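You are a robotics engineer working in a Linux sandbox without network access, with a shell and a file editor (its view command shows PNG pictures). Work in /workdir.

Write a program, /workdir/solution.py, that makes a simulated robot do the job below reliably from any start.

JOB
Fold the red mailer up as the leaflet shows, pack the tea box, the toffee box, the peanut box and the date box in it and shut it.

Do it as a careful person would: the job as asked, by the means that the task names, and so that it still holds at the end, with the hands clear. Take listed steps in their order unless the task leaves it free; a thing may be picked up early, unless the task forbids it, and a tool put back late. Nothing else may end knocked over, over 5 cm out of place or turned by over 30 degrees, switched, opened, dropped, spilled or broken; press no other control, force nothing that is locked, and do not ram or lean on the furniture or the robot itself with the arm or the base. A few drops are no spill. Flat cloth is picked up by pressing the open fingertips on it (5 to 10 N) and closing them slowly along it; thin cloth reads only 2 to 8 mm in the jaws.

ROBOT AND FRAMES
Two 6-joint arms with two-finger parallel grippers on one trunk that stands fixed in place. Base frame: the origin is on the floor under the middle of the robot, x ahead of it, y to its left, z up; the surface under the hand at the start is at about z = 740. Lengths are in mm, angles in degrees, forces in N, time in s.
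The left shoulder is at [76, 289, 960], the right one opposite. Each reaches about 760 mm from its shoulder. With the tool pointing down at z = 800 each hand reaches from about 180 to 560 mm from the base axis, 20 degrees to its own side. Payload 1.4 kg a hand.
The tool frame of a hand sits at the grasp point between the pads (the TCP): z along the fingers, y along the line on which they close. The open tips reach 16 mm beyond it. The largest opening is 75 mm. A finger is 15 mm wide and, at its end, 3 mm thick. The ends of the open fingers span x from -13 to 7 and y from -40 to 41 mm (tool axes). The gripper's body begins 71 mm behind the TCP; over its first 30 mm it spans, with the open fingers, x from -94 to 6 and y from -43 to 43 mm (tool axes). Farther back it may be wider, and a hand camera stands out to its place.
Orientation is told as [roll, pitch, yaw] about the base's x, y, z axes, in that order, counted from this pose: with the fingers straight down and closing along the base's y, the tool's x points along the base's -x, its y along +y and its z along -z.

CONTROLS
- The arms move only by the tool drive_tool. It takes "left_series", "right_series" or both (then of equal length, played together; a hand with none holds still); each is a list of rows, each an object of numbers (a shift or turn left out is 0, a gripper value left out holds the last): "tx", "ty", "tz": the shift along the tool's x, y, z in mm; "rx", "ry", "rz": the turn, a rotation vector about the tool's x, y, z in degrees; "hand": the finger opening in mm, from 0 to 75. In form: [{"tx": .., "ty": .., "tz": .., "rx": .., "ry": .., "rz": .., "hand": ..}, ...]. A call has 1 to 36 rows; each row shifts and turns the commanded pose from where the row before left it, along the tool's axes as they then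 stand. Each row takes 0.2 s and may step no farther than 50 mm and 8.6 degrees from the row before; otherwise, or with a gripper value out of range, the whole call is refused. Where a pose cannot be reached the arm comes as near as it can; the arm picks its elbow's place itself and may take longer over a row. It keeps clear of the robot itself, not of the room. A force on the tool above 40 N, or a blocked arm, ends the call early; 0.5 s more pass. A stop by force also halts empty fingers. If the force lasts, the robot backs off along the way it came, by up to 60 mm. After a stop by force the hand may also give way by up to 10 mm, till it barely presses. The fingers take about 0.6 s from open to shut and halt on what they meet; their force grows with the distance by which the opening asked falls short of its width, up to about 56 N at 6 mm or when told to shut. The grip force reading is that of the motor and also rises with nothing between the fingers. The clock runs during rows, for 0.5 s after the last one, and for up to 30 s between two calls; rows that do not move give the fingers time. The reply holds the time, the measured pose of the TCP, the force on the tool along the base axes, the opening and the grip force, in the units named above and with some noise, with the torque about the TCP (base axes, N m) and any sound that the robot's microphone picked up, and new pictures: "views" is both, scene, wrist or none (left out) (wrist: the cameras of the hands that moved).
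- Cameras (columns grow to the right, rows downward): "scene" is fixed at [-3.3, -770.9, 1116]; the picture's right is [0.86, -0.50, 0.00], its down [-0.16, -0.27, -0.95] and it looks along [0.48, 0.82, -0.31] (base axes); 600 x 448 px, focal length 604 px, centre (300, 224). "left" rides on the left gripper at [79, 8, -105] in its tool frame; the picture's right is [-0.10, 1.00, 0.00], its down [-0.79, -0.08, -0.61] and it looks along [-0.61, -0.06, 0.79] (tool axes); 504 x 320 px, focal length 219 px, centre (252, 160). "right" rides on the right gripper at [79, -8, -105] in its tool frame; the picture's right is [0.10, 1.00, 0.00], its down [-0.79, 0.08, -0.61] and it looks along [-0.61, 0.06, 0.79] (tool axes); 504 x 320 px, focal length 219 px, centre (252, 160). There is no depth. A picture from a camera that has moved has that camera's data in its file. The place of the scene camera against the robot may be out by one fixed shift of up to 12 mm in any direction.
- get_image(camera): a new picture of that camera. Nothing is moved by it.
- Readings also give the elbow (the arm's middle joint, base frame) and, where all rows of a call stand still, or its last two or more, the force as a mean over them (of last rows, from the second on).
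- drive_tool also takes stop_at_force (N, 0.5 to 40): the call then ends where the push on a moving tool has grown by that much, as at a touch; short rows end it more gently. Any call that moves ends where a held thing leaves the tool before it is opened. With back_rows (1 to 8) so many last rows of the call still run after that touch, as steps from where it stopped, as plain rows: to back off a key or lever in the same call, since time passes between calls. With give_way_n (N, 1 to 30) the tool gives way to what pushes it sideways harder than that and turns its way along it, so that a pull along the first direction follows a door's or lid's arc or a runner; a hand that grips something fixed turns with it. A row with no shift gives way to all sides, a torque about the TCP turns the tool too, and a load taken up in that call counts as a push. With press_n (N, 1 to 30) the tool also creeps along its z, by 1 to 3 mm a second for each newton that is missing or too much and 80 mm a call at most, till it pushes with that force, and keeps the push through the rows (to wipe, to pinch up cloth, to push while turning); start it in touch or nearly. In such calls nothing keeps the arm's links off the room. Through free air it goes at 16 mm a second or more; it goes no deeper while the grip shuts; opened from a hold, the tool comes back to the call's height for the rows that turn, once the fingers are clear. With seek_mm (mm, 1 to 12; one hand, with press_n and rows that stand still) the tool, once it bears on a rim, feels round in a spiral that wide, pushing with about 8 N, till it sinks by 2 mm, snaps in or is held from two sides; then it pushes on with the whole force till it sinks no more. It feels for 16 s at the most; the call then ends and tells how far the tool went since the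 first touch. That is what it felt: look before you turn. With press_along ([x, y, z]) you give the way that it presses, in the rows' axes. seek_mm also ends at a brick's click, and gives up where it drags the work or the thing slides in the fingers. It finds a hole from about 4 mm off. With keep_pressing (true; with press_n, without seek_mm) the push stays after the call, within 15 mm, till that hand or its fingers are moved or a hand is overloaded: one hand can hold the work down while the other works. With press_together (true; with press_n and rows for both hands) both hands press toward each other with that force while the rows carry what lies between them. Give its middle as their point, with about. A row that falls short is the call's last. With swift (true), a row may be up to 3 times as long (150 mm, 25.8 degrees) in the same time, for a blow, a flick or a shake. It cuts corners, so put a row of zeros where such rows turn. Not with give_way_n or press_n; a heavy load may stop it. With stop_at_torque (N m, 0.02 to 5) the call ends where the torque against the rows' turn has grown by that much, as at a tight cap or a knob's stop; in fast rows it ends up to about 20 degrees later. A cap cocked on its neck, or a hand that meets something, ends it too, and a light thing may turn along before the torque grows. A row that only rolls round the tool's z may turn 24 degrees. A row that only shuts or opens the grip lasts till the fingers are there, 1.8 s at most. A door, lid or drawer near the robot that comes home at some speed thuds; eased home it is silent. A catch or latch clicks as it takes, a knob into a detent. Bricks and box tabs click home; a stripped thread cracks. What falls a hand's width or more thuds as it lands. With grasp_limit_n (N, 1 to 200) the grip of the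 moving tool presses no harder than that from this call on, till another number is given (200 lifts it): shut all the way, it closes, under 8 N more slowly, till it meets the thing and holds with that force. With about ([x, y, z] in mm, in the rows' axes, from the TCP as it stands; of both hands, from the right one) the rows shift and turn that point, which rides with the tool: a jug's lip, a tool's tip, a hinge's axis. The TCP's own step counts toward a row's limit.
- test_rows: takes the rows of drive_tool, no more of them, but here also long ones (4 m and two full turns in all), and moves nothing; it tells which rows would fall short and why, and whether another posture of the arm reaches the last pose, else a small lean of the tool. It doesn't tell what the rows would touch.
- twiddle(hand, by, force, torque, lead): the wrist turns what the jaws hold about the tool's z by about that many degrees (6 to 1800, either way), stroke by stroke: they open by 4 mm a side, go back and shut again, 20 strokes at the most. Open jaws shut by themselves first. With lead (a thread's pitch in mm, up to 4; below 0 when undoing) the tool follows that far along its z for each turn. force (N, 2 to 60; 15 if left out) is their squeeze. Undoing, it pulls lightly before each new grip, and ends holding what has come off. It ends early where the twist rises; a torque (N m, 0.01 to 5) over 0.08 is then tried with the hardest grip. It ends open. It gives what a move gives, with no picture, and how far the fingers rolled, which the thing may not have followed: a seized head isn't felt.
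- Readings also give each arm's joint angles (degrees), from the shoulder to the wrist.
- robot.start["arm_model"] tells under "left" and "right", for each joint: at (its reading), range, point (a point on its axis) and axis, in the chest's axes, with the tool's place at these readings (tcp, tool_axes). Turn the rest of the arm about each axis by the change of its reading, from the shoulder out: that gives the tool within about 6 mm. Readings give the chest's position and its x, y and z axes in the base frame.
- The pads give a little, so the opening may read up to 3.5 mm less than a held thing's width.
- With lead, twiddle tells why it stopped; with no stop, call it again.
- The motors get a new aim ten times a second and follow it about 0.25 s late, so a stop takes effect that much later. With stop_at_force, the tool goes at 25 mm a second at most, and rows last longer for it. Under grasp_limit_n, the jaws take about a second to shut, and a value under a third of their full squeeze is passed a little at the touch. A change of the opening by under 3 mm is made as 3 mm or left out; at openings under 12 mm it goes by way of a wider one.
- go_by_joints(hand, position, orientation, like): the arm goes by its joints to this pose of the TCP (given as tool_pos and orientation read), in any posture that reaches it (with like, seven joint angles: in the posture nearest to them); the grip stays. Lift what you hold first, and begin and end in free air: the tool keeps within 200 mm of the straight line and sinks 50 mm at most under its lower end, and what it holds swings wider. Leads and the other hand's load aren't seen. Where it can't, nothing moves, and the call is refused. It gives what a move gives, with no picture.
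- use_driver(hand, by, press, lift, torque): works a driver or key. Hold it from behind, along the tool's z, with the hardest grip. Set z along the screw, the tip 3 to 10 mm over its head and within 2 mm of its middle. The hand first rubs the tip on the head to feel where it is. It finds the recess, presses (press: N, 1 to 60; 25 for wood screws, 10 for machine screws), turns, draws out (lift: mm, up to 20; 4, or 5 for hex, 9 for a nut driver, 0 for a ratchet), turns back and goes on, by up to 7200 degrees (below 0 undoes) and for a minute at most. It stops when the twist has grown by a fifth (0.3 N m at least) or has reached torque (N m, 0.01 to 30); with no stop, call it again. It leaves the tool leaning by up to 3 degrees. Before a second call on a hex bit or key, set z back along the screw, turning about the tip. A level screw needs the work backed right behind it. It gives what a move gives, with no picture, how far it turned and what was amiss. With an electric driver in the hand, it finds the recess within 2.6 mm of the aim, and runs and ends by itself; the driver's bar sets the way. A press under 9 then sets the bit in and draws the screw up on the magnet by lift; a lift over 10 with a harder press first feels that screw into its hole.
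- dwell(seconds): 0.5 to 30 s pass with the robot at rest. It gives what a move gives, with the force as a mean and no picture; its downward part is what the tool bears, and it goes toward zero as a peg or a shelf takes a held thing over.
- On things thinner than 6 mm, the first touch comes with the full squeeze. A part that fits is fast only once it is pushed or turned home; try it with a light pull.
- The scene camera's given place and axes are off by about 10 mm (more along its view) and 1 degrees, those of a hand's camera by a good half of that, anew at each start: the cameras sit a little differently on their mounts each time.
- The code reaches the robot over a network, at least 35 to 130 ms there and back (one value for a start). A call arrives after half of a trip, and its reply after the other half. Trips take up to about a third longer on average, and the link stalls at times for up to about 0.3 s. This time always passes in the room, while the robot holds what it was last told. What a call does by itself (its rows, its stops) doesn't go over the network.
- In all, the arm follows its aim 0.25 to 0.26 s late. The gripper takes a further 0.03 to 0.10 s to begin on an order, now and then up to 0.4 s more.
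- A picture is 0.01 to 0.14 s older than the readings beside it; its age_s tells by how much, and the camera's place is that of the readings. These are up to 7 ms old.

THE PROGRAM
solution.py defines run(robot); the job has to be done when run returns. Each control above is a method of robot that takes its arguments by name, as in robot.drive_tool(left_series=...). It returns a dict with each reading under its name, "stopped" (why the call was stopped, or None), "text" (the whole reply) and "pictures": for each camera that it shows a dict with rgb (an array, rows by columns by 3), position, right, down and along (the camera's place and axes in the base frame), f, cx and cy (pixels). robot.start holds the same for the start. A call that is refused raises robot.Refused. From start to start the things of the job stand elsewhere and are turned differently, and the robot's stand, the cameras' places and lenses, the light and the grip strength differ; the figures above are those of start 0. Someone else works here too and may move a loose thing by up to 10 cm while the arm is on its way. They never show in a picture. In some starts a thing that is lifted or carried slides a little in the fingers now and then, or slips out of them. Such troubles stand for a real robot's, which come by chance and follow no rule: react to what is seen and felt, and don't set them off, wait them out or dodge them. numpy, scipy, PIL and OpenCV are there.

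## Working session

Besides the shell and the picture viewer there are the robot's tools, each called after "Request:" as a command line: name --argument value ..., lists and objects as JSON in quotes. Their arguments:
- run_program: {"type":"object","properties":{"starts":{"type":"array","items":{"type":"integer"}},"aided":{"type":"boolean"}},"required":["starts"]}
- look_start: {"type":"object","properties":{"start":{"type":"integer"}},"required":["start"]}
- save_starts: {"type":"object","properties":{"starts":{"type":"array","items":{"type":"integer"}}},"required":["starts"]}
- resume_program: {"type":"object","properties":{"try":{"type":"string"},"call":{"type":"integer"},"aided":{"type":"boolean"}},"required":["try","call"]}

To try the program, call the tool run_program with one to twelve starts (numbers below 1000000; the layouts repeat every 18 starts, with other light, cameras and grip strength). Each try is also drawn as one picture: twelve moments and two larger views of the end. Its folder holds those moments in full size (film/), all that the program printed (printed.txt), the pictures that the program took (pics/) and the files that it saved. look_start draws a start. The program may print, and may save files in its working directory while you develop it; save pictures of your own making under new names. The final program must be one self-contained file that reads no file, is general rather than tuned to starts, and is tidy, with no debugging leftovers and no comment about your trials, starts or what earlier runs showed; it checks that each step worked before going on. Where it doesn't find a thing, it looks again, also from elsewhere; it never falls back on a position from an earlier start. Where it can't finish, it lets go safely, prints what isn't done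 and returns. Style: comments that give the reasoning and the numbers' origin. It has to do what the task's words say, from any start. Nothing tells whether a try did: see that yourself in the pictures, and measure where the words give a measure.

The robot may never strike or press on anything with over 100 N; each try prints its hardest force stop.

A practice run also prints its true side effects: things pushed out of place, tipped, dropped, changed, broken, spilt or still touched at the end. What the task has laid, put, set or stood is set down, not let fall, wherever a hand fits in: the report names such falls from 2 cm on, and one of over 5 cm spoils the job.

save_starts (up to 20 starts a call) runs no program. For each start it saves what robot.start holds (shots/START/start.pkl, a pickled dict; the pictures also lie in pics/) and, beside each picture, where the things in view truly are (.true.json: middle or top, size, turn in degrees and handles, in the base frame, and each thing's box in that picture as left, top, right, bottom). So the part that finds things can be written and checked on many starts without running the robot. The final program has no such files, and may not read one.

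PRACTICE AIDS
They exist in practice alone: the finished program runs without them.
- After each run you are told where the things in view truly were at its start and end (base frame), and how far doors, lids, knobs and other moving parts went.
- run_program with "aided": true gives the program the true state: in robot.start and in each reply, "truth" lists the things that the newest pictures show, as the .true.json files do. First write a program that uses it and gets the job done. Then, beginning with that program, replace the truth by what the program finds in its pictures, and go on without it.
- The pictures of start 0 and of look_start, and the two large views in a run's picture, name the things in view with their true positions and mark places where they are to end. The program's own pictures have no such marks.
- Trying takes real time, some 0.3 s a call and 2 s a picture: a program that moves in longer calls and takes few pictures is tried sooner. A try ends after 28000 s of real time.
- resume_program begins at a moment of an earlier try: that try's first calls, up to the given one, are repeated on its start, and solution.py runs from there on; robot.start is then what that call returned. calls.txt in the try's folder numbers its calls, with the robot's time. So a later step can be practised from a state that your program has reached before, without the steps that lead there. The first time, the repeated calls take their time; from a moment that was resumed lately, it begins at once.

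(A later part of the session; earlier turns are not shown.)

```bash
cd /workdir; cat src/1_arm.py
```

```text
"""Fold the red mailer as its leaflet shows, pack the four small boxes in it and shut it.

The arms' readings are degrees off, while card has to be caught by a 3 mm edge. So the flat blank first serves as a
calibration target for both arms and all three cameras. From then on a hinged model of the mailer is fitted to the
pictures before and after every fold. One hand holds the work while the other folds; forces are made by aiming the
soft joints past the contact. Lengths are in mm, angles in degrees, forces in N.
"""
from functools import lru_cache

import cv2
import numpy as np
from scipy.spatial import ConvexHull

TABLE = 740.0                                   # height of the table top, from the task
SIGN = {'left': 1, 'right': -1}
OTHER = {'left': 'right', 'right': 'left'}
X, Y, Z = np.eye(3)


class Setback(Exception):
    """A step went wrong in a way that a fresh look and another try may mend."""


class GiveUp(Exception):
    """The job can't be finished."""


# ---------------------------------------------------------------------------------------------------------- frames

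def vec(*numbers):
    return np.array(numbers, float)


def unit(v):
    return v / np.linalg.norm(v, axis=-1, keepdims=True).clip(1e-9)


def sin(angle):
    return np.sin(np.radians(angle))


def cos(angle):
    return np.cos(np.radians(angle))


def atan2(y, x):
    return np.degrees(np.arctan2(y, x))


def wrap(angle, period=360):
    return (angle + period / 2) % period - period / 2


def heading(azimuth):
    return vec(cos(azimuth), sin(azimuth), 0)


def turn(vector):
    """The rotation matrix of a rotation vector."""
    return cv2.Rodrigues(np.radians(vector, dtype=float))[0]


def turn_vector(matrix):
    return np.degrees(cv2.Rodrigues(matrix[:3, :3].copy())[0].ravel())


def frame(rotation=np.eye(3), origin=(0, 0, 0)):
    matrix = np.eye(4)
    matrix[:3, :3], matrix[:3, 3] = rotation, origin
    return matrix


def inverse(matrix):
    return frame(matrix[:3, :3].T, -matrix[:3, 3] @ matrix[:3, :3])


def carry(matrix, points):
    return points @ matrix[:3, :3].T + matrix[:3, 3]


def about(point, vector, shift=0):
    """A turn about a point, followed by a shift."""
    rotation = turn(vector)
    return frame(rotation, point - rotation @ point + shift)


def on_table(x, y, yaw):
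    return frame(turn(Z * yaw), (x, y, TABLE))


def grid(*axes):
    return np.stack(np.meshgrid(*axes, indexing='ij'), -1).reshape(-1, len(axes)).astype(float)


def pointing(fingers, camera_side):
    """Tool axes with the fingers along one direction and the camera's side as near as can be to another."""
    z = unit(fingers)
    x = unit(camera_side - z * (camera_side @ z))
    return np.column_stack([x, np.cross(z, x), z])


def leaning(to_x, to_y, camera_azimuth):
    """Tool axes of a hand whose body leans by these angles toward +x and +y from its fingertips."""
    return pointing(-vec(sin(to_x) / cos(to_x), sin(to_y) / cos(to_y), 1), heading(camera_azimuth))


def reaching(azimuth, tilt):
    """Tool axes of a hand that points toward an azimuth, `tilt` off straight down, with the camera underneath."""
    return pointing(heading(azimuth) * sin(tilt) - Z * cos(tilt), -heading(azimuth))


FINGERTIPS = vec(2, 0, 16)                      # middle of the shut fingers' ends, in the tool frame


class Way:
    """A waypoint: the tool's point `tip` lies at `place`, with these tool axes, and pushes with `force`."""

    def __init__(self, place, axes, force=(0, 0, 0), tip=FINGERTIPS):
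        self.place, self.axes, self.force, self.tip = vec(*place), axes, vec(*force), vec(*tip)

    @property
    def tool(self):
        return frame(self.axes, self.place - self.axes @ self.tip)

    def by(self, x=0, y=0, z=0, force=(0, 0, 0)):
        return Way(self.place + (x, y, z), self.axes, force, self.tip)

    def carried(self, matrix):
        rotation = matrix[:3, :3]
        return Way(carry(matrix, self.place), rotation @ self.axes, rotation @ self.force, self.tip)

    def mirrored(self):
        flip = np.diag([1., -1, 1])
        return Way(flip @ self.place, flip @ self.axes @ flip, flip @ self.force, flip @ self.tip)


# ------------------------------------------------------------------------------------------------------------ arms

# Link lengths and joint ranges as in robot.start["arm_model"], without its third joint, which never moves.
UPPER_ARM, FOREARM, FOREARM_CRANK, WRIST, TOOL = 264.0, 252.24, 13.76, 74.0, vec(44, 0, 166.3)
JOINT_RANGE = np.array([[-148, -88, FOREARM_CRANK + 4, -88, 2, -118], [173, 118, 175, 88, 178, 118]])
# Measured from command against reading: stiffness in N mm per degree, and the lag that friction leaves.
STIFFNESS = np.radians([80, 80, 80, 10, 10, 10]) * 1000
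FRICTION_LAG = vec(.13, .40, .22, .22, .26, .20)
# What can be wrong with an arm, as usual value and spread, from fits to pictures of a known shape: six joint zeros,
# tilt and shift of the shoulder, turn and shift of the camera, and the sag of joints 2 to 5 in degrees per N m.
ARM_ERROR = np.r_[[0] * 6, 0, -1, [0] * 9, .07, .04, .3, .6]
ARM_SPREAD = np.r_[1, 1.5, 1.5, 3, 3, 3, .6, .6, 12, 6, 6, [.5] * 3, [4] * 3, .04, .06, .2, .4]
SCENE_SPREAD = vec(1, 1, 1, 10, 10, 15)         # the scene camera's turn and shift, from the task


def link_frames(hand, q):
    """The frames after each joint, and last the tool's, for joint angles q."""
    s = SIGN[hand]
    joints = ((-s * q[0] * Z, (60, 300 * s, 960)), (q[1] * Y, (20, 0, 0)), (q[2] * Y, (0, 0, UPPER_ARM)),
              (q[3] * Y, (-60, 0, 245)), (s * (90 - q[4]) * X, (0, 0, WRIST)), (-s * q[5] * Z, (0, 0, 0)),
              (0 * Z, TOOL))
    frames = [np.eye(4)]
    for vector, origin in joints:
        frames.append(frames[-1] @ frame(turn(vector), origin))
    return frames[1:]


def joint_angles(hand, tool):
    """Inverse of link_frames with the elbow up; beyond its reach the arm is stretched out."""
    s = SIGN[hand]
    wrist = carry(tool, -TOOL) - (60, 300 * s, 960)
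    azimuth = atan2(wrist[1], wrist[0])
    axes = turn(-azimuth * Z) @ tool[:3, :3]
    swing, pitch = atan2(-axes[1, 2], np.hypot(axes[0, 2], axes[2, 2])), atan2(axes[0, 2], axes[2, 2]) % 360
    roll = (turn(pitch * Y) @ turn(swing * X)).T @ axes
    out, up = np.hypot(*wrist[:2]) - 20 - WRIST * sin(pitch), wrist[2] - WRIST * cos(pitch)
    cosine = (out ** 2 + up ** 2 - UPPER_ARM ** 2 - FOREARM ** 2) / (2 * UPPER_ARM * FOREARM)
    bend = np.degrees(np.arccos(np.clip(cosine, -1, 1)))
    shoulder = atan2(out, up) - atan2(FOREARM * sin(bend), UPPER_ARM + FOREARM * cos(bend))
    elbow = bend + FOREARM_CRANK
    return vec(-s * azimuth, shoulder, elbow, pitch - shoulder - elbow, 90 - s * swing,
               -s * atan2(roll[1, 0], roll[0, 0]))


@lru_cache(None)
def hand_solids(hand, opening):
    """Corners of convex solids round the hand, in the tool frame, measured from pictures of the gripper."""
    sections = ((16, -3, 2.5), (-10, -23, 8), (-30, -43, 14.5), (-42, -63, 19), (-50, -92, 21), (-62, -92, 21))
    fingers = [np.vstack([grid((back, 7), s * (opening / 2 + vec(0, thick)), [z]) for z, back, thick in pair])
               for pair in zip(sections, sections[1:]) for s in (1, -1)]
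    body, stalk = grid((-94, 7), (-43, 43), (-100, -62)), grid((-10, 80), (-12, 12), (-135, -112))
    return fingers + [body, stalk, grid((74, 104), 8 * SIGN[hand] + vec(-15, 15), (-133, -103))]


class Arm:
    """One arm: its calibration, and what its motors were last told."""

    def __init__(self, hand, start):
        self.hand, self.error = hand, ARM_ERROR
        self.mount = inverse(self.told_tool(start)) @ told_camera(start['pictures'][hand])
        self.read(start)
        self.rest_at(self.motors)

    def told_tool(self, reply):
        roll, pitch, yaw = reply[self.hand + '_orientation']
        axes = turn(yaw * Z) @ turn(pitch * Y) @ turn(roll * X) @ np.diag([-1., 1, -1])
        return frame(axes, reply[self.hand + '_tool_pos'])

    def read(self, reply):
        self.motors = joint_angles(self.hand, self.told_tool(reply))
        self.opening = reply[self.hand + '_opening']

    def rest_at(self, motors):
        """Take these angles as the standing command, with no force in it."""
        self.aim, self.lead, self.goal = motors, np.zeros(6), self.way(motors)

    def true_of_told(self, q, error):
        """Where the shoulder truly is, and how far the joints truly are from their readings."""
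        pitch, swing = q[1:4].sum(), q[4] - 90
        wrist = sin(pitch) * (.94 + .63 * cos(swing))           # torques of the links' own weights, N m
        elbow = wrist + .0182 * FOREARM * sin(q[1] + q[2] - FOREARM_CRANK)
        torques = vec(elbow + .0283 * UPPER_ARM * sin(q[1]), elbow, wrist, .63 * cos(pitch) * sin(swing))
        shoulder = about(vec(60, 300 * SIGN[self.hand], 960), np.r_[error[6:8], 0], error[8:11])
        return shoulder, error[:6] + np.r_[0, error[17:] * torques, 0]

    def links(self, motors, error=None):
        shoulder, off = self.true_of_told(motors, self.error if error is None else error)
        return [shoulder @ link for link in link_frames(self.hand, motors + off)]

    def camera_mount(self, error):
        return self.mount @ frame(turn(error[11:14]), error[14:17])

    def way(self, motors, tip=FINGERTIPS):
        tool = self.links(motors)[-1]
        return Way(carry(tool, tip), tool[:3, :3], tip=tip)

    def motors_for(self, way):
        """The command that makes the tool take this pose and push with its force."""
        way = way.carried(inverse(self.true_of_told(self.motors, self.error)[0]))
        q = joint_angles(self.hand, way.tool)
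        motors = q - self.true_of_told(q - self.error[:6], self.error)[1]
        if way.force.any():
            s = SIGN[self.hand]
            motors += [np.cross(link[:3, :3] @ axis, way.place - link[:3, 3]) @ way.force
                       for link, axis in zip(link_frames(self.hand, q), (-s * Z, Y, Y, Y, -s * X, -s * Z))] / STIFFNESS
        return motors

    def leeway(self, way):
        """Degrees left to the nearest joint stop."""
        motors = self.motors_for(way)
        return min((motors - JOINT_RANGE[0]).min(), (JOINT_RANGE[1] - motors).min())

    def limbs(self, motors):
        """Centres of balls of 38 mm radius that cover the arm from the shoulder to the gripper's body."""
        links = self.links(motors)
        spans = ((1, (0, 0, 0), (0, 0, 264), 10), (2, (-55, 0, 0), (-60, 0, 245), 10), (3, (0, -15, 0), (0, 15, 0), 2),
                 (3, (-64, 0, 73), (0, 0, 73), 3), (5, (0, 0, 20), (0, 0, 50), 2))
        return np.vstack([carry(links[i], np.linspace(a, b, n)) for i, a, b, n in spans])

    def between(self, start, end, share):
        """The tip goes straight; the hand turns as its joints would, which is the way round that they allow."""
        if share >= 1:
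            return end
        q = [joint_angles(self.hand, way.tool) for way in (start, end)]
        axes = link_frames(self.hand, q[0] + share * (q[1] - q[0]))[-1][:3, :3]
        return Way(start.place + share * (end.place - start.place), axes,
                   start.force + share * (end.force - start.force), start.tip + share * (end.tip - start.tip))

    def step(self, start, end):
        """Shift and turn, in the tool's axes, from one command to the next."""
        change = inverse(link_frames(self.hand, start)[-1]) @ link_frames(self.hand, end)[-1]
        return np.r_[change[:3, 3], turn_vector(change)]

    def steps_to(self, way, count):
        """That many steps to a waypoint, each joint leading by its friction lag; also the new aim and lead."""
        steps, aim, lead = [], self.aim, self.lead
        for share in np.arange(1, count + 1) / count:
            new = self.motors_for(self.between(self.goal, way, share)).clip(JOINT_RANGE[0] + 1, JOINT_RANGE[1] - 1)
            new_lead = np.clip(lead + 2 * (new - aim), -FRICTION_LAG, FRICTION_LAG)
            steps.append(self.step(aim + lead, new + new_lead))
            aim, lead = new, new_lead
        return steps, aim, lead


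class Rig:
    """The robot: both arms, moved together along waypoints in the base frame, and the cameras."""

    def __init__(self, robot):
        self.robot, self.clicks, self.scene_error = robot, 0, np.zeros(6)
        self.arms = {hand: Arm(hand, robot.start) for hand in SIGN}

    def call(self, control, **arguments):
        reply = getattr(self.robot, control)(**arguments)
        self.clicks += 'click' in str(reply.get('heard'))
        for arm in self.arms.values():
            arm.read(reply)
        return reply

    def move(self, paths=None, grips=None, mm=40, degrees=6.5, wait=0, **options):
        """Both hands pass their n-th waypoints together, at most `mm` and `degrees` a row; then `wait` still rows."""
        def size(steps, shift, angle):
            return max(max(np.linalg.norm(s[:3]) / shift, np.linalg.norm(s[3:]) / angle) for s in steps)

        grips = grips or {}
        paths = {**{hand: [self.arms[hand].goal] for hand in grips}, **(paths or {})}
        steps = {hand: [] for hand in paths}
        for leg in range(max(map(len, paths.values()))):
            ways = {self.arms[hand]: path[min(leg, len(path) - 1)] for hand, path in paths.items()}
            count = 1 + int(size([arm.step(arm.aim, arm.motors_for(way)) for arm, way in ways.items()], mm, degrees))
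            while True:
                plans = {arm: arm.steps_to(way, count) for arm, way in ways.items()}
                excess = max(size(plan[0], 49, 8.4) for plan in plans.values())     # just under drive_tool's limits
                if excess <= 1:
                    break
                if count > 150:
                    raise Setback('no smooth way for the arm')
                count = 1 + int(count * excess)
            for arm, (new, arm.aim, arm.lead) in plans.items():
                arm.goal = ways[arm]
                steps[arm.hand] += new
        series = {hand + '_series': [dict(zip(('tx', 'ty', 'tz', 'rx', 'ry', 'rz'), map(float, step)),
                                          **({'hand': float(grips[hand])} if hand in grips else {}))
                                     for step in steps[hand] + [np.zeros(6)] * wait] for hand in paths}
        for first in range(0, max(map(len, series.values())), 36):
            try:
                reply = self.call('drive_tool', **{k: rows[first:first + 36] for k, rows in series.items()}, **options)
                trouble = reply['stopped'] or next((key for key in reply if 'out of reach' in key), None)
            except self.robot.Refused as refusal:
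                trouble = f'refused: {refusal}'
            if trouble:
                for hand in paths:
                    self.arms[hand].rest_at(self.arms[hand].motors)
                raise Setback(trouble)

    def dwell(self, seconds):
        self.call('dwell', seconds=seconds)

    def find_commands(self):
        """Rows are relative, and a stop leaves the command unknown. In free air it is the mean of the readings after
        coming to rest from two opposite sides."""
        readings = []
        for side in (1, -1):
            series = {}
            for hand, arm in self.arms.items():
                path = [arm.aim + arm.lead + side * off for off in (0, 1.5, 1.5, .8, .3, 0, 0)]
                series[hand + '_series'] = [dict(zip(('tx', 'ty', 'tz', 'rx', 'ry', 'rz'), map(float, arm.step(a, b))))
                                            for a, b in zip(path, path[1:])]
            self.call('drive_tool', **series)
            readings.append([arm.motors for arm in self.arms.values()])
        for arm, motors in zip(self.arms.values(), np.mean(readings, 0)):
            arm.rest_at(motors)

    def pictures(self, *cameras):
        return [Picture(self, name, self.robot.get_image(camera=name)['pictures'][name])
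                for name in cameras or ('scene', 'left', 'right')]
```

```bash
cd /workdir; cat src/4_bench.py src/5_boxes.py
```

```text
# ------------------------------------------------------------------------------------------------------- the bench

WORK_POSE = vec(410, 0, 0)                      # where both arms reach every crease with joint travel to spare
BLANK_MIDDLE = vec(36, 0, 3)                    # centre of the smallest circle round the blank
# Poses are written for the right hand in the mailer's frame, and mirrored for the left.
HOME = Way((8, -175, 205), leaning(0, -5, -90))                 # clear of the raised lid, with all the mailer in view
# Views of the blank that turn each wrist joint about as widely as the folds will.
TOUR = [Way(view[:3], leaning(*view[3:])) for view in (
    (0, -160, 90, 0, -3, -90), (110, -160, 110, -10, -25, -65), (-10, -130, 120, -10, -38, -85),
    (0, -170, 130, 15, -15, -125), (-60, -110, 110, -28, -5, 180), (0, -120, 90, 5, -38, 165),
    (-40, -140, 70, 0, 5, 160), (-20, -150, 150, -5, -10, -160))]


class Side:
    """One hand at work and the other holding. Plans are written as if the right hand worked, on the right side."""

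    def __init__(self, bench, hand):
        self.bench, self.rig, self.mailer, self.hand, self.other = bench, bench.rig, bench.mailer, hand, OTHER[hand]

    def in_base(self, way):
        return (way if self.hand == 'right' else way.mirrored()).carried(self.mailer.base)

    def move(self, work=None, hold=None, grip=None, hold_grip=None, **options):
        paths = {hand: [self.in_base(way) for way in (path if isinstance(path, list) else [path])]
                 for hand, path in ((self.hand, work), (self.other, hold)) if path}
        grips = {hand: opening for hand, opening in ((self.hand, grip), (self.other, hold_grip)) if opening is not None}
        self.rig.move(paths, grips, **options)

    def tip(self):
        """Where the working tip has got to."""
        arm = self.rig.arms[self.hand]
        return carry(inverse(self.mailer.base), arm.way(arm.motors, arm.goal.tip).place) * (1, -SIGN[self.hand], 1)

    def plate(self, name):
        return name if name in self.mailer.plates else f'{self.hand} {name}'.replace('_', ' ')

    def angle(self, name):
        return self.mailer.angles[self.plate(name)]

    def expect(self, **hinges):
        """Note for the next look where hinges should now be, as (usual, least, most)."""
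        for name, (usual, *span) in hinges.items():
            self.mailer.angles[self.plate(name)], self.bench.unsure[self.plate(name)] = usual, span


class Bench:
    """The robot and what it knows of the table."""

    def __init__(self, robot):
        self.rig, self.mailer = Rig(robot), make_mailer()
        self.boxes = [make_box(name, self.mailer) for name in BOX_COLOURS]
        self.mailer.pose, self.unsure = WORK_POSE, {}

    def both(self, *ways, base=None, opening=75, **options):
        """Both hands along mirrored waypoints."""
        base = on_table(*self.mailer.pose.clip((370, -120, -10), (440, 120, 10))) if base is None else base
        self.rig.move({'right': [way.carried(base) for way in ways],
                       'left': [way.mirrored().carried(base) for way in ways]}, dict.fromkeys(SIGN, opening), **options)

    def withdraw(self):
        """From wherever a step broke off: stop pushing, let go, draw the fingers out along their length, go home."""
        for hand, arm in self.rig.arms.items():
            here = arm.way(arm.motors)
            out = here.by(*(-50 * here.axes[:, 2]))
            try:
                self.rig.move({hand: [here]}, {hand: min(arm.opening + 12, 75)}, wait=2)
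                self.rig.move({hand: [out, out.by(y=40 * SIGN[hand], z=max(TABLE + 150 - out.place[2], 0))]}, mm=25)
            except Setback as setback:
                print(f'The {hand} hand is hindered on its way out: {setback}')
        self.both(HOME)
        self.rig.find_commands()

    def look(self, *cameras):
        """Update the mailer's pose and hinges. If it isn't where it was left, search as far as it may be moved."""
        mailer = self.mailer
        pose, angles = mailer.pose, dict(mailer.angles)
        pictures = self.rig.pictures(*cameras)
        for reach in (None, (130, 130, 30), (200, 300, 180)):
            mailer.pose, mailer.angles = pose, dict(angles)
            for picture in pictures:
                picture.slip = np.zeros(6)
            if reach:
                search(mailer, pictures, reach, (16, 16, 10))
            fit(mailer, pictures, (12, 7, 4), hinges=[20 if name in self.unsure else 1 for name in angles])
            mailer.angles.update({name: angles[name] for name in self.unsure})
            for name, (least, most) in [*self.unsure.items()] * min(len(self.unsure), 2):
                scan(mailer, pictures, name, np.arange(least, most + 1, 3.))
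            self.support = fit(mailer, pictures, (6, 3, 2))
            if self.support > .55:
                self.unsure, moved = {}, mailer.base @ inverse(on_table(*pose))
                for box in self.boxes:
                    if box.lift:                                # packed boxes go along
                        box.pose = np.r_[carry(moved, box.base[:3, 3])[:2], box.pose[2] + turn_vector(moved)[2]]
                return pictures
        mailer.pose, mailer.angles = pose, angles
        raise Setback("the mailer isn't seen as expected")

    def survey(self, views):
        """Find the flat blank, and calibrate on it from these views. Returns the pictures."""
        for hands in (HOME, HOME.by(-40, -120, 60)):            # the second time with the hands elsewhere
            self.both(hands)
            pictures = self.rig.pictures()
            self.mailer.pose = WORK_POSE
            if any(search(self.mailer, [picture], (200, 320, 180), (20, 20, 10)) > .55 for picture in pictures):
                break
        else:
            raise Setback("the flat mailer isn't in view")
        middle = carry(self.mailer.base, BLANK_MIDDLE)
        base = on_table(np.clip(middle[0] - BLANK_MIDDLE[0], 380, 420), np.clip(middle[1], -100, 100), 0)
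        for view in views:
            self.both(view, base=base, wait=1)
            pictures += self.rig.pictures('left', 'right')
        self.both(HOME, base=base)
        pictures += self.rig.pictures('scene')
        self.misfit = calibrate(self.rig, self.mailer, pictures)
        if self.misfit > 2.5:                                   # about 1 if nothing has moved meanwhile
            raise Setback("the views of the blank don't agree")
        return pictures

    def slide_blank(self):
        """One stroke toward the work pose. Two fingertips, wide apart, press the blank and carry it along: their
        friction on the card (0.6 or more) beats the card's on the table (about 0.4)."""
        middle, goal = carry(self.mailer.base, BLANK_MIDDLE), carry(on_table(*WORK_POSE), BLANK_MIDDLE)
        wanted = wrap(WORK_POSE[2] - self.mailer.pose[2])
        strokes = 1 + int(abs(wanted) / 70)                     # farther, and the hands would be one behind the other
        yaw = wanted / strokes
        pivot = goal - X * min(abs(wanted), 22)                 # turn a little nearer, clear of the leaflet
        stops = [(middle, -yaw / 2)] + [(pivot, yaw * share) for share in np.linspace(-.5, .5, 2 + int(abs(yaw) / 8))]
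        stops += [(goal, yaw / 2)] * (strokes == 1)
        paths, push = {}, np.interp(abs(yaw), (10, 30), (6, 12))    # a turn needs a firm hold; a light one is more exact
        for hand, s in SIGN.items():
            radii = np.arange(60, 70 / max(sin(abs(yaw) / 2), .45), 5)             # keeps clear of the table's edge
            patches = middle + s * radii[:, None, None] * heading(90 - yaw / 2) + grid((-10, 10), (-10, 10), [0])
            radius = radii[(self.mailer.plate_at(carry(inverse(self.mailer.base), patches)) >= 0).all(1)].max()
            places = np.array([centre + radius * s * heading(90 + angle) for centre, angle in stops])
            for tilt in range(5, 46, 5):                        # the more upright a finger, the steadier its pressure
                ways = [Way(place, reaching(atan2(place[1] - 300 * s, place[0] - 60), tilt)) for place in places]
                if min(self.rig.arms[hand].leeway(way.by(z=up)) for way in ways for up in (0, 70)) > 15:
                    break
            paths[hand] = [way.by(force=push * (.42 * unit(b.place - a.place) - Z))
                           for a, b in zip(ways, ways[1:]) if np.linalg.norm(b.place - a.place) > 1 for way in (a, b)]
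        self.rig.move({hand: [path[0].by(z=70), path[0].by(z=10)] for hand, path in paths.items()},
                      dict.fromkeys(SIGN, 0), grasp_limit_n=25, wait=2)
        self.rig.move({hand: [path[0].by(z=-2), path[0].by(force=-push * Z), *path] for hand, path in paths.items()}, mm=10)
        self.rig.move({hand: [path[-1].by(force=-3 * Z), path[-1].by(z=5), path[-1].by(z=70)]
                       for hand, path in paths.items()})
        self.mailer.pose = np.r_[stops[-1][0][:2] - BLANK_MIDDLE[0] * heading(self.mailer.pose[2] + yaw)[:2],
                                 wrap(self.mailer.pose[2] + yaw)]
        self.both(HOME)


# ------------------------------------------------------------------------------------------------- the small boxes

# Two rows of two on the tray's floor, 6 mm or more apart and clear of where the lid's wings and tuck go down. The jaws
# close across a box's length, and the hand leans to pass between the front wall and the raised lid: (place, grasp).
SLOTS = [(vec(x, y, 3), Way((along, 0, 6), reaching(0, tilt)))
         for x, along, tilt in ((25, -9, 42), (-18, 5, 27)) for y in (35, -35)]
TURNS = [frame(turn(angle * Z)) for angle in (0, 180, 90, -90)]
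GRASPS = [Way((tilt / 10, 0, 6), reaching(0, tilt)).carried(turned)
          for tilt in (10, 22, 0, 32, -12, 40, 46) for turned in TURNS]
ASIDE = 325                                     # boxes farther than this to the side are clear of the folding hands


@lru_cache(None)
def hand_faces(hand, opening):
    """Planes of the hand's solids, and where each solid's planes begin."""
    faces = [np.vstack([np.unique(ConvexHull(solid).equations.round(3), axis=0),
                        np.c_[np.eye(3), -solid.max(0)], np.c_[-np.eye(3), solid.min(0)]])
             for solid in hand_solids(hand, opening)]
    return np.vstack(faces), np.cumsum([0] + [len(planes) for planes in faces[:-1]])


class Packer:
    """Finds, picks and places the small boxes."""

    def __init__(self, bench):
        self.bench, self.rig, self.mailer, self.boxes = bench, bench.rig, bench.mailer, bench.boxes
        self.table_middle = self.mailer.pose[1]

    def seen(self, box, pictures, reach):
        """Look for the box within reach of where it was; its pose changes only if it is found."""
        before, fits = box.pose, []
        for picture in pictures:
            picture.slip = np.zeros(6)
        if search(box, pictures, (min(reach, 290), reach, 0), (12, 12, 1)) > .4:
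            search(box, pictures, (12, 12, 90), (4, 4, 10))
            rough, middle = box.pose, carry(box.base, BOX_HEIGHT / 2 * Z)
            pictures = [picture for picture in pictures if sample(picture.mask(box.colour), picture.project(middle))[0]]
            for yaw in (0, 45, 90, 135):                        # a small picture of a box fits several turns
                box.pose = rough + yaw * Z
                fits.append((fit(box, pictures, (14, 9, 6, 4, 3), (15, 15, 30), play=PLAY * 2), box.pose))
                for picture in pictures:
                    picture.slip = np.zeros(6)
        support, box.pose = max([(.4, before)] + fits, key=lambda result: result[0])
        inside = (abs(carry(inverse(self.mailer.base), box.base[:3, 3])[:2]) < (50, 86)).all()
        box.lift = 3 * (inside and min(self.mailer.angles[hand + ' outer'] for hand in SIGN) > 45)
        return support > .4

    def find(self, box, pictures=None):
        """Search the whole table: in the given pictures, then from over the middle and from over both sides."""
        before = box.pose
        for view in ([None] if pictures else []) + [HOME, Way((0, -330, 210), leaning(-10, 0, 180))]:
            if view:
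                self.bench.both(view)
            box.pose = vec(480, 0, 0)
            if self.seen(box, self.rig.pictures() if view else pictures, 660):
                return
            box.pose = before
        raise Setback(f"the {box.name} isn't in view")

    def room(self, hand, way, obstacles, opening=75):
        """The least gap of hand and wrist to things, table, trunk and leaflet; a degree to a joint stop counts 3 mm."""
        arm = self.rig.arms[hand]
        leeway = 3 * (arm.leeway(way) - 4)
        if leeway < 0:
            return leeway - 20
        planes, cuts = hand_faces(hand, opening)
        things = np.maximum.reduceat(carry(inverse(way.tool), obstacles) @ planes[:, :3].T + planes[:, 3], cuts, 1)
        body = carry(way.tool, np.vstack(hand_solids(hand, 75)[4:]))
        balls = arm.limbs(arm.motors_for(way))[-9:]
        wrist = np.linalg.norm(balls[:, None] - obstacles[::4], axis=2).min() - 42
        trunk = [np.maximum(points[:, 0] - 140, points[:, 2] - 893).min() - 25 for points in (body, balls - 38)]
        parts = np.vstack([body, balls + 30 * X])               # the leaflet's board stands behind the work, leaning back
        leaflet = max(670, way.place[0] + 45) - (parts[:, 0] - (parts[:, 2] - TABLE) / 2).max()
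        return min(leeway, things.min(), wrist, body[:, 2].min() - TABLE - 4, leaflet, *trunk, 15)

    def route(self, hand, start, end, obstacles):
        """Waypoints from one pose in the air to another: straight, else round the mailer's side, else over it."""
        arm, best = self.rig.arms[hand], (-np.inf, None)
        middle = arm.between(start, end, .5)
        wide, top = middle.by(y=330 * SIGN[hand] - middle.place[1]), TABLE + 250
        for path in ([end], [wide, end], [wide.by(z=70), end], [middle.by(z=top - middle.place[2]), end]):
            room = min(self.room(hand, arm.between(a, b, share), obstacles)
                       for a, b in zip([start] + path, path) for share in np.linspace(.1, .9, 9))
            if room > best[0]:
                best = room, path
            if room > 10:
                break
        return best[1]

    def obstacles(self, box):
        return np.vstack([thing.surface() for thing in (self.mailer, *self.boxes) if thing is not box])

    def grasps(self, box, grasps):
        """The grasps that a hand can make with 4 mm to spare, as (room, hand, grasp)."""
        obstacles = self.obstacles(box)
        options = [(min(self.room(hand, grasp.carried(box.base).by(z=up), obstacles) for up in (0, 45)), hand, grasp)
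                   for hand in SIGN if box.pose[1] * SIGN[hand] > -60 for grasp in grasps]
        return [option for option in options if option[0] > 4]

    def go(self, hand, box, way, **options):
        """Bring one hand to a pose in the air, while the other waits wide of the mailer."""
        obstacles, other = self.obstacles(box), OTHER[hand]
        waiting = Way((400, 330 * SIGN[other], TABLE + 170), reaching(0, 15))
        self.rig.move({h: self.route(h, self.rig.arms[h].goal, goal, obstacles)
                       for h, goal in ((hand, way), (other, waiting))}, **options)

    def pick(self, box, hand, grasp):
        """Grip the box where the hand's own camera finds it, and lift it just over the other boxes."""
        arm, planned = self.rig.arms[hand], box.pose
        self.go(hand, box, grasp.carried(box.base).by(z=45), grips={hand: 75})
        if not self.seen(box, self.rig.pictures(hand), 24):
            raise Setback(f'the {box.name} is no longer there')
        box.pose[2] = planned[2] + wrap(box.pose[2] - planned[2], 180)
        way = grasp.carried(box.base)
        if self.room(hand, way, self.obstacles(box)) < 0:
            raise Setback(f'the {box.name} lies otherwise than planned')
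        self.rig.move({hand: [way.by(z=30), way.by(z=4), way.by(z=-7)]}, mm=12)     # till the tips feel the table
        height = arm.way(arm.motors).place[2] - way.place[2]
        if height > 7:
            raise Setback(f'a finger came down on top of the {box.name}')
        way = way.by(z=height + 2.5)
        self.rig.move({hand: [way]})
        self.rig.move({hand: [way]}, {hand: 0}, wait=6, grasp_limit_n=9)            # light carton: a gentle grip
        self.check_held(box, hand, grasp)
        self.rig.move({hand: [way.by(z=30)]}, mm=15)
        self.check_held(box, hand, grasp)

    def check_held(self, box, hand, grasp):
        if abs(self.rig.arms[hand].opening - abs(grasp.axes[:2, 1]) @ (BOX_WIDTH, BOX_LENGTH)) > 5:
            raise Setback(f"the {box.name} isn't square in the jaws")

    def put(self, hand, way, up):
        """Set the held box down from just above, open the jaws a little and rise."""
        self.rig.move({hand: [way.by(z=-1.5)]}, mm=8)
        self.rig.move(grips={hand: min(self.rig.arms[hand].opening + 6, 75)}, wait=2)
        self.rig.move({hand: [way.by(z=10), way.by(z=20), way.by(z=up)]}, mm=25)

    def set_aside(self, box):
        """Carry the box to a free spot beside the work, lying the way that it will be packed."""
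        options, obstacles, plans = self.grasps(box, GRASPS), self.obstacles(box), []
        if not options:
            return self.nudge(box)
        for x, y in grid((400, 480, 440, 520, 360), (345, 390, 435)):
            for rank, (room, hand, grasp) in enumerate(options):
                spot = vec(x, y * SIGN[hand])
                if np.linalg.norm(obstacles[:, :2] - spot, axis=1).min() < 58 or abs(spot[1] - self.table_middle) > 555:
                    continue
                for yaw in (0, 180):
                    way = grasp.carried(on_table(*spot, yaw))
                    merit = min(room, self.room(hand, way, obstacles)) - rank / 8 - y / 20 - (x not in (400, 480))
                    plans.append((merit, hand, grasp, way, vec(*spot, yaw)))
        if not plans:
            raise Setback(f'there is no free spot for the {box.name}')
        _, hand, grasp, way, pose = max(plans, key=lambda plan: plan[0])
        if self.room(hand, way, obstacles) < 3:
            return self.nudge(box)
        self.pick(box, hand, grasp)
        self.go(hand, box, way.by(z=28), mm=30)
        self.check_held(box, hand, grasp)
        self.put(hand, way, 50)
        box.pose = pose
        if not self.seen(box, self.rig.pictures(hand), 24):
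            raise Setback(f"the {box.name} isn't where it was put")

    def nudge(self, box):
        """Where the jaws can't get round the box, the shut fingers push it from one side toward open table."""
        hand = 'left' if box.pose[1] > 0 else 'right'
        obstacles, plans = self.obstacles(box), []
        azimuth = atan2(box.pose[1] - 300 * SIGN[hand], box.pose[0] - 60)
        for direction, tilt in grid(np.arange(0, 360, 30), (10, 25, 38, 46)):
            way_out, axes = heading(direction), reaching(azimuth, tilt)
            gap = np.linalg.norm(obstacles[:, :2] - box.pose[:2] - 45 * way_out[:2], axis=1).min()
            for behind in (32, 42, 52):
                way = Way(carry(box.base, 8 * Z) - behind * way_out, axes)
                if self.room(hand, way, np.vstack([obstacles, box.surface()]), 8) > 3:
                    gain = min(gap, 70) + 20 * way_out[:2] @ unit(vec(440, 350 * SIGN[hand]) - box.pose[:2]) - behind / 10
                    plans.append((gain, way, way.by(*((behind + 20) * way_out))))
        if not plans:
            raise Setback(f'the {box.name} is out of reach')
        _, start, end = max(plans, key=lambda plan: plan[0])
        self.go(hand, box, start.by(z=35), grips={hand: 8})
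        self.rig.move({hand: [start, end, end.by(z=45)]}, mm=8)
        self.rig.move(grips={hand: 75})
        if not self.seen(box, self.rig.pictures(hand), 100):
            raise Setback(f'the {box.name} is lost from view')

    def in_the_way(self, box):
        """Whether the blank on its way to the work pose, or the hands at work there, would meet the box."""
        shift = carry(on_table(*WORK_POSE), BLANK_MIDDLE) - carry(self.mailer.base, BLANK_MIDDLE) - 10 * X
        swept = self.mailer.surface()[:, None] + np.linspace(0, 1, 12)[:, None] * shift
        return abs(box.pose[1]) < ASIDE or np.linalg.norm(swept[..., :2] - box.pose[:2], axis=2).min() < 42

    def pack(self, box):
        """Put the box in the next free slot; if it lies badly for that, only lay it right."""
        taken = [carry(inverse(self.mailer.base), other.base[:3, 3]) for other in self.boxes if other.lift]
        free = [slot for slot in SLOTS if all(np.linalg.norm(slot[0] - place) > 22 for place in taken)]
        place, held = min(free, key=lambda slot: -3 * slot[0][0] - slot[0][1] * np.sign(box.pose[1]))
        options = self.grasps(box, [held.carried(turned) for turned in TURNS[:2]])
        if not options:
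            return self.set_aside(box)
        _, hand, grasp = max(options, key=lambda option: option[0])
        self.pick(box, hand, grasp)
        gate = held.by(-10, 190 * SIGN[hand], 30)
        self.go(hand, box, gate.carried(self.mailer.base), mm=30)
        self.bench.look()
        over = held.by(min(place[0], 12), place[1], 80)         # 16 mm over the walls
        path = gate.by(z=50), over, held.by(*place[:2], 50), held.by(*place[:2], 28)
        self.rig.move({hand: [way.carried(self.mailer.base) for way in path]}, mm=25)
        self.check_held(box, hand, grasp)
        self.put(hand, held.by(*place).carried(self.mailer.base), 50)
        self.rig.move({hand: [way.carried(self.mailer.base) for way in (over, Way((-40, place[1], 100), reaching(0, 22)))]},
                      {hand: 75})
        box.pose, box.lift = np.r_[carry(self.mailer.base, place)[:2], self.mailer.pose[2]], 3
        self.rig.move({hand: [Way((-40, 200 * SIGN[hand], 110), reaching(0, 22)).carried(self.mailer.base)]})
        self.bench.both(HOME)
        if not self.seen(box, self.bench.look(), 30):
            raise Setback(f"the {box.name} isn't seen in the mailer")
```

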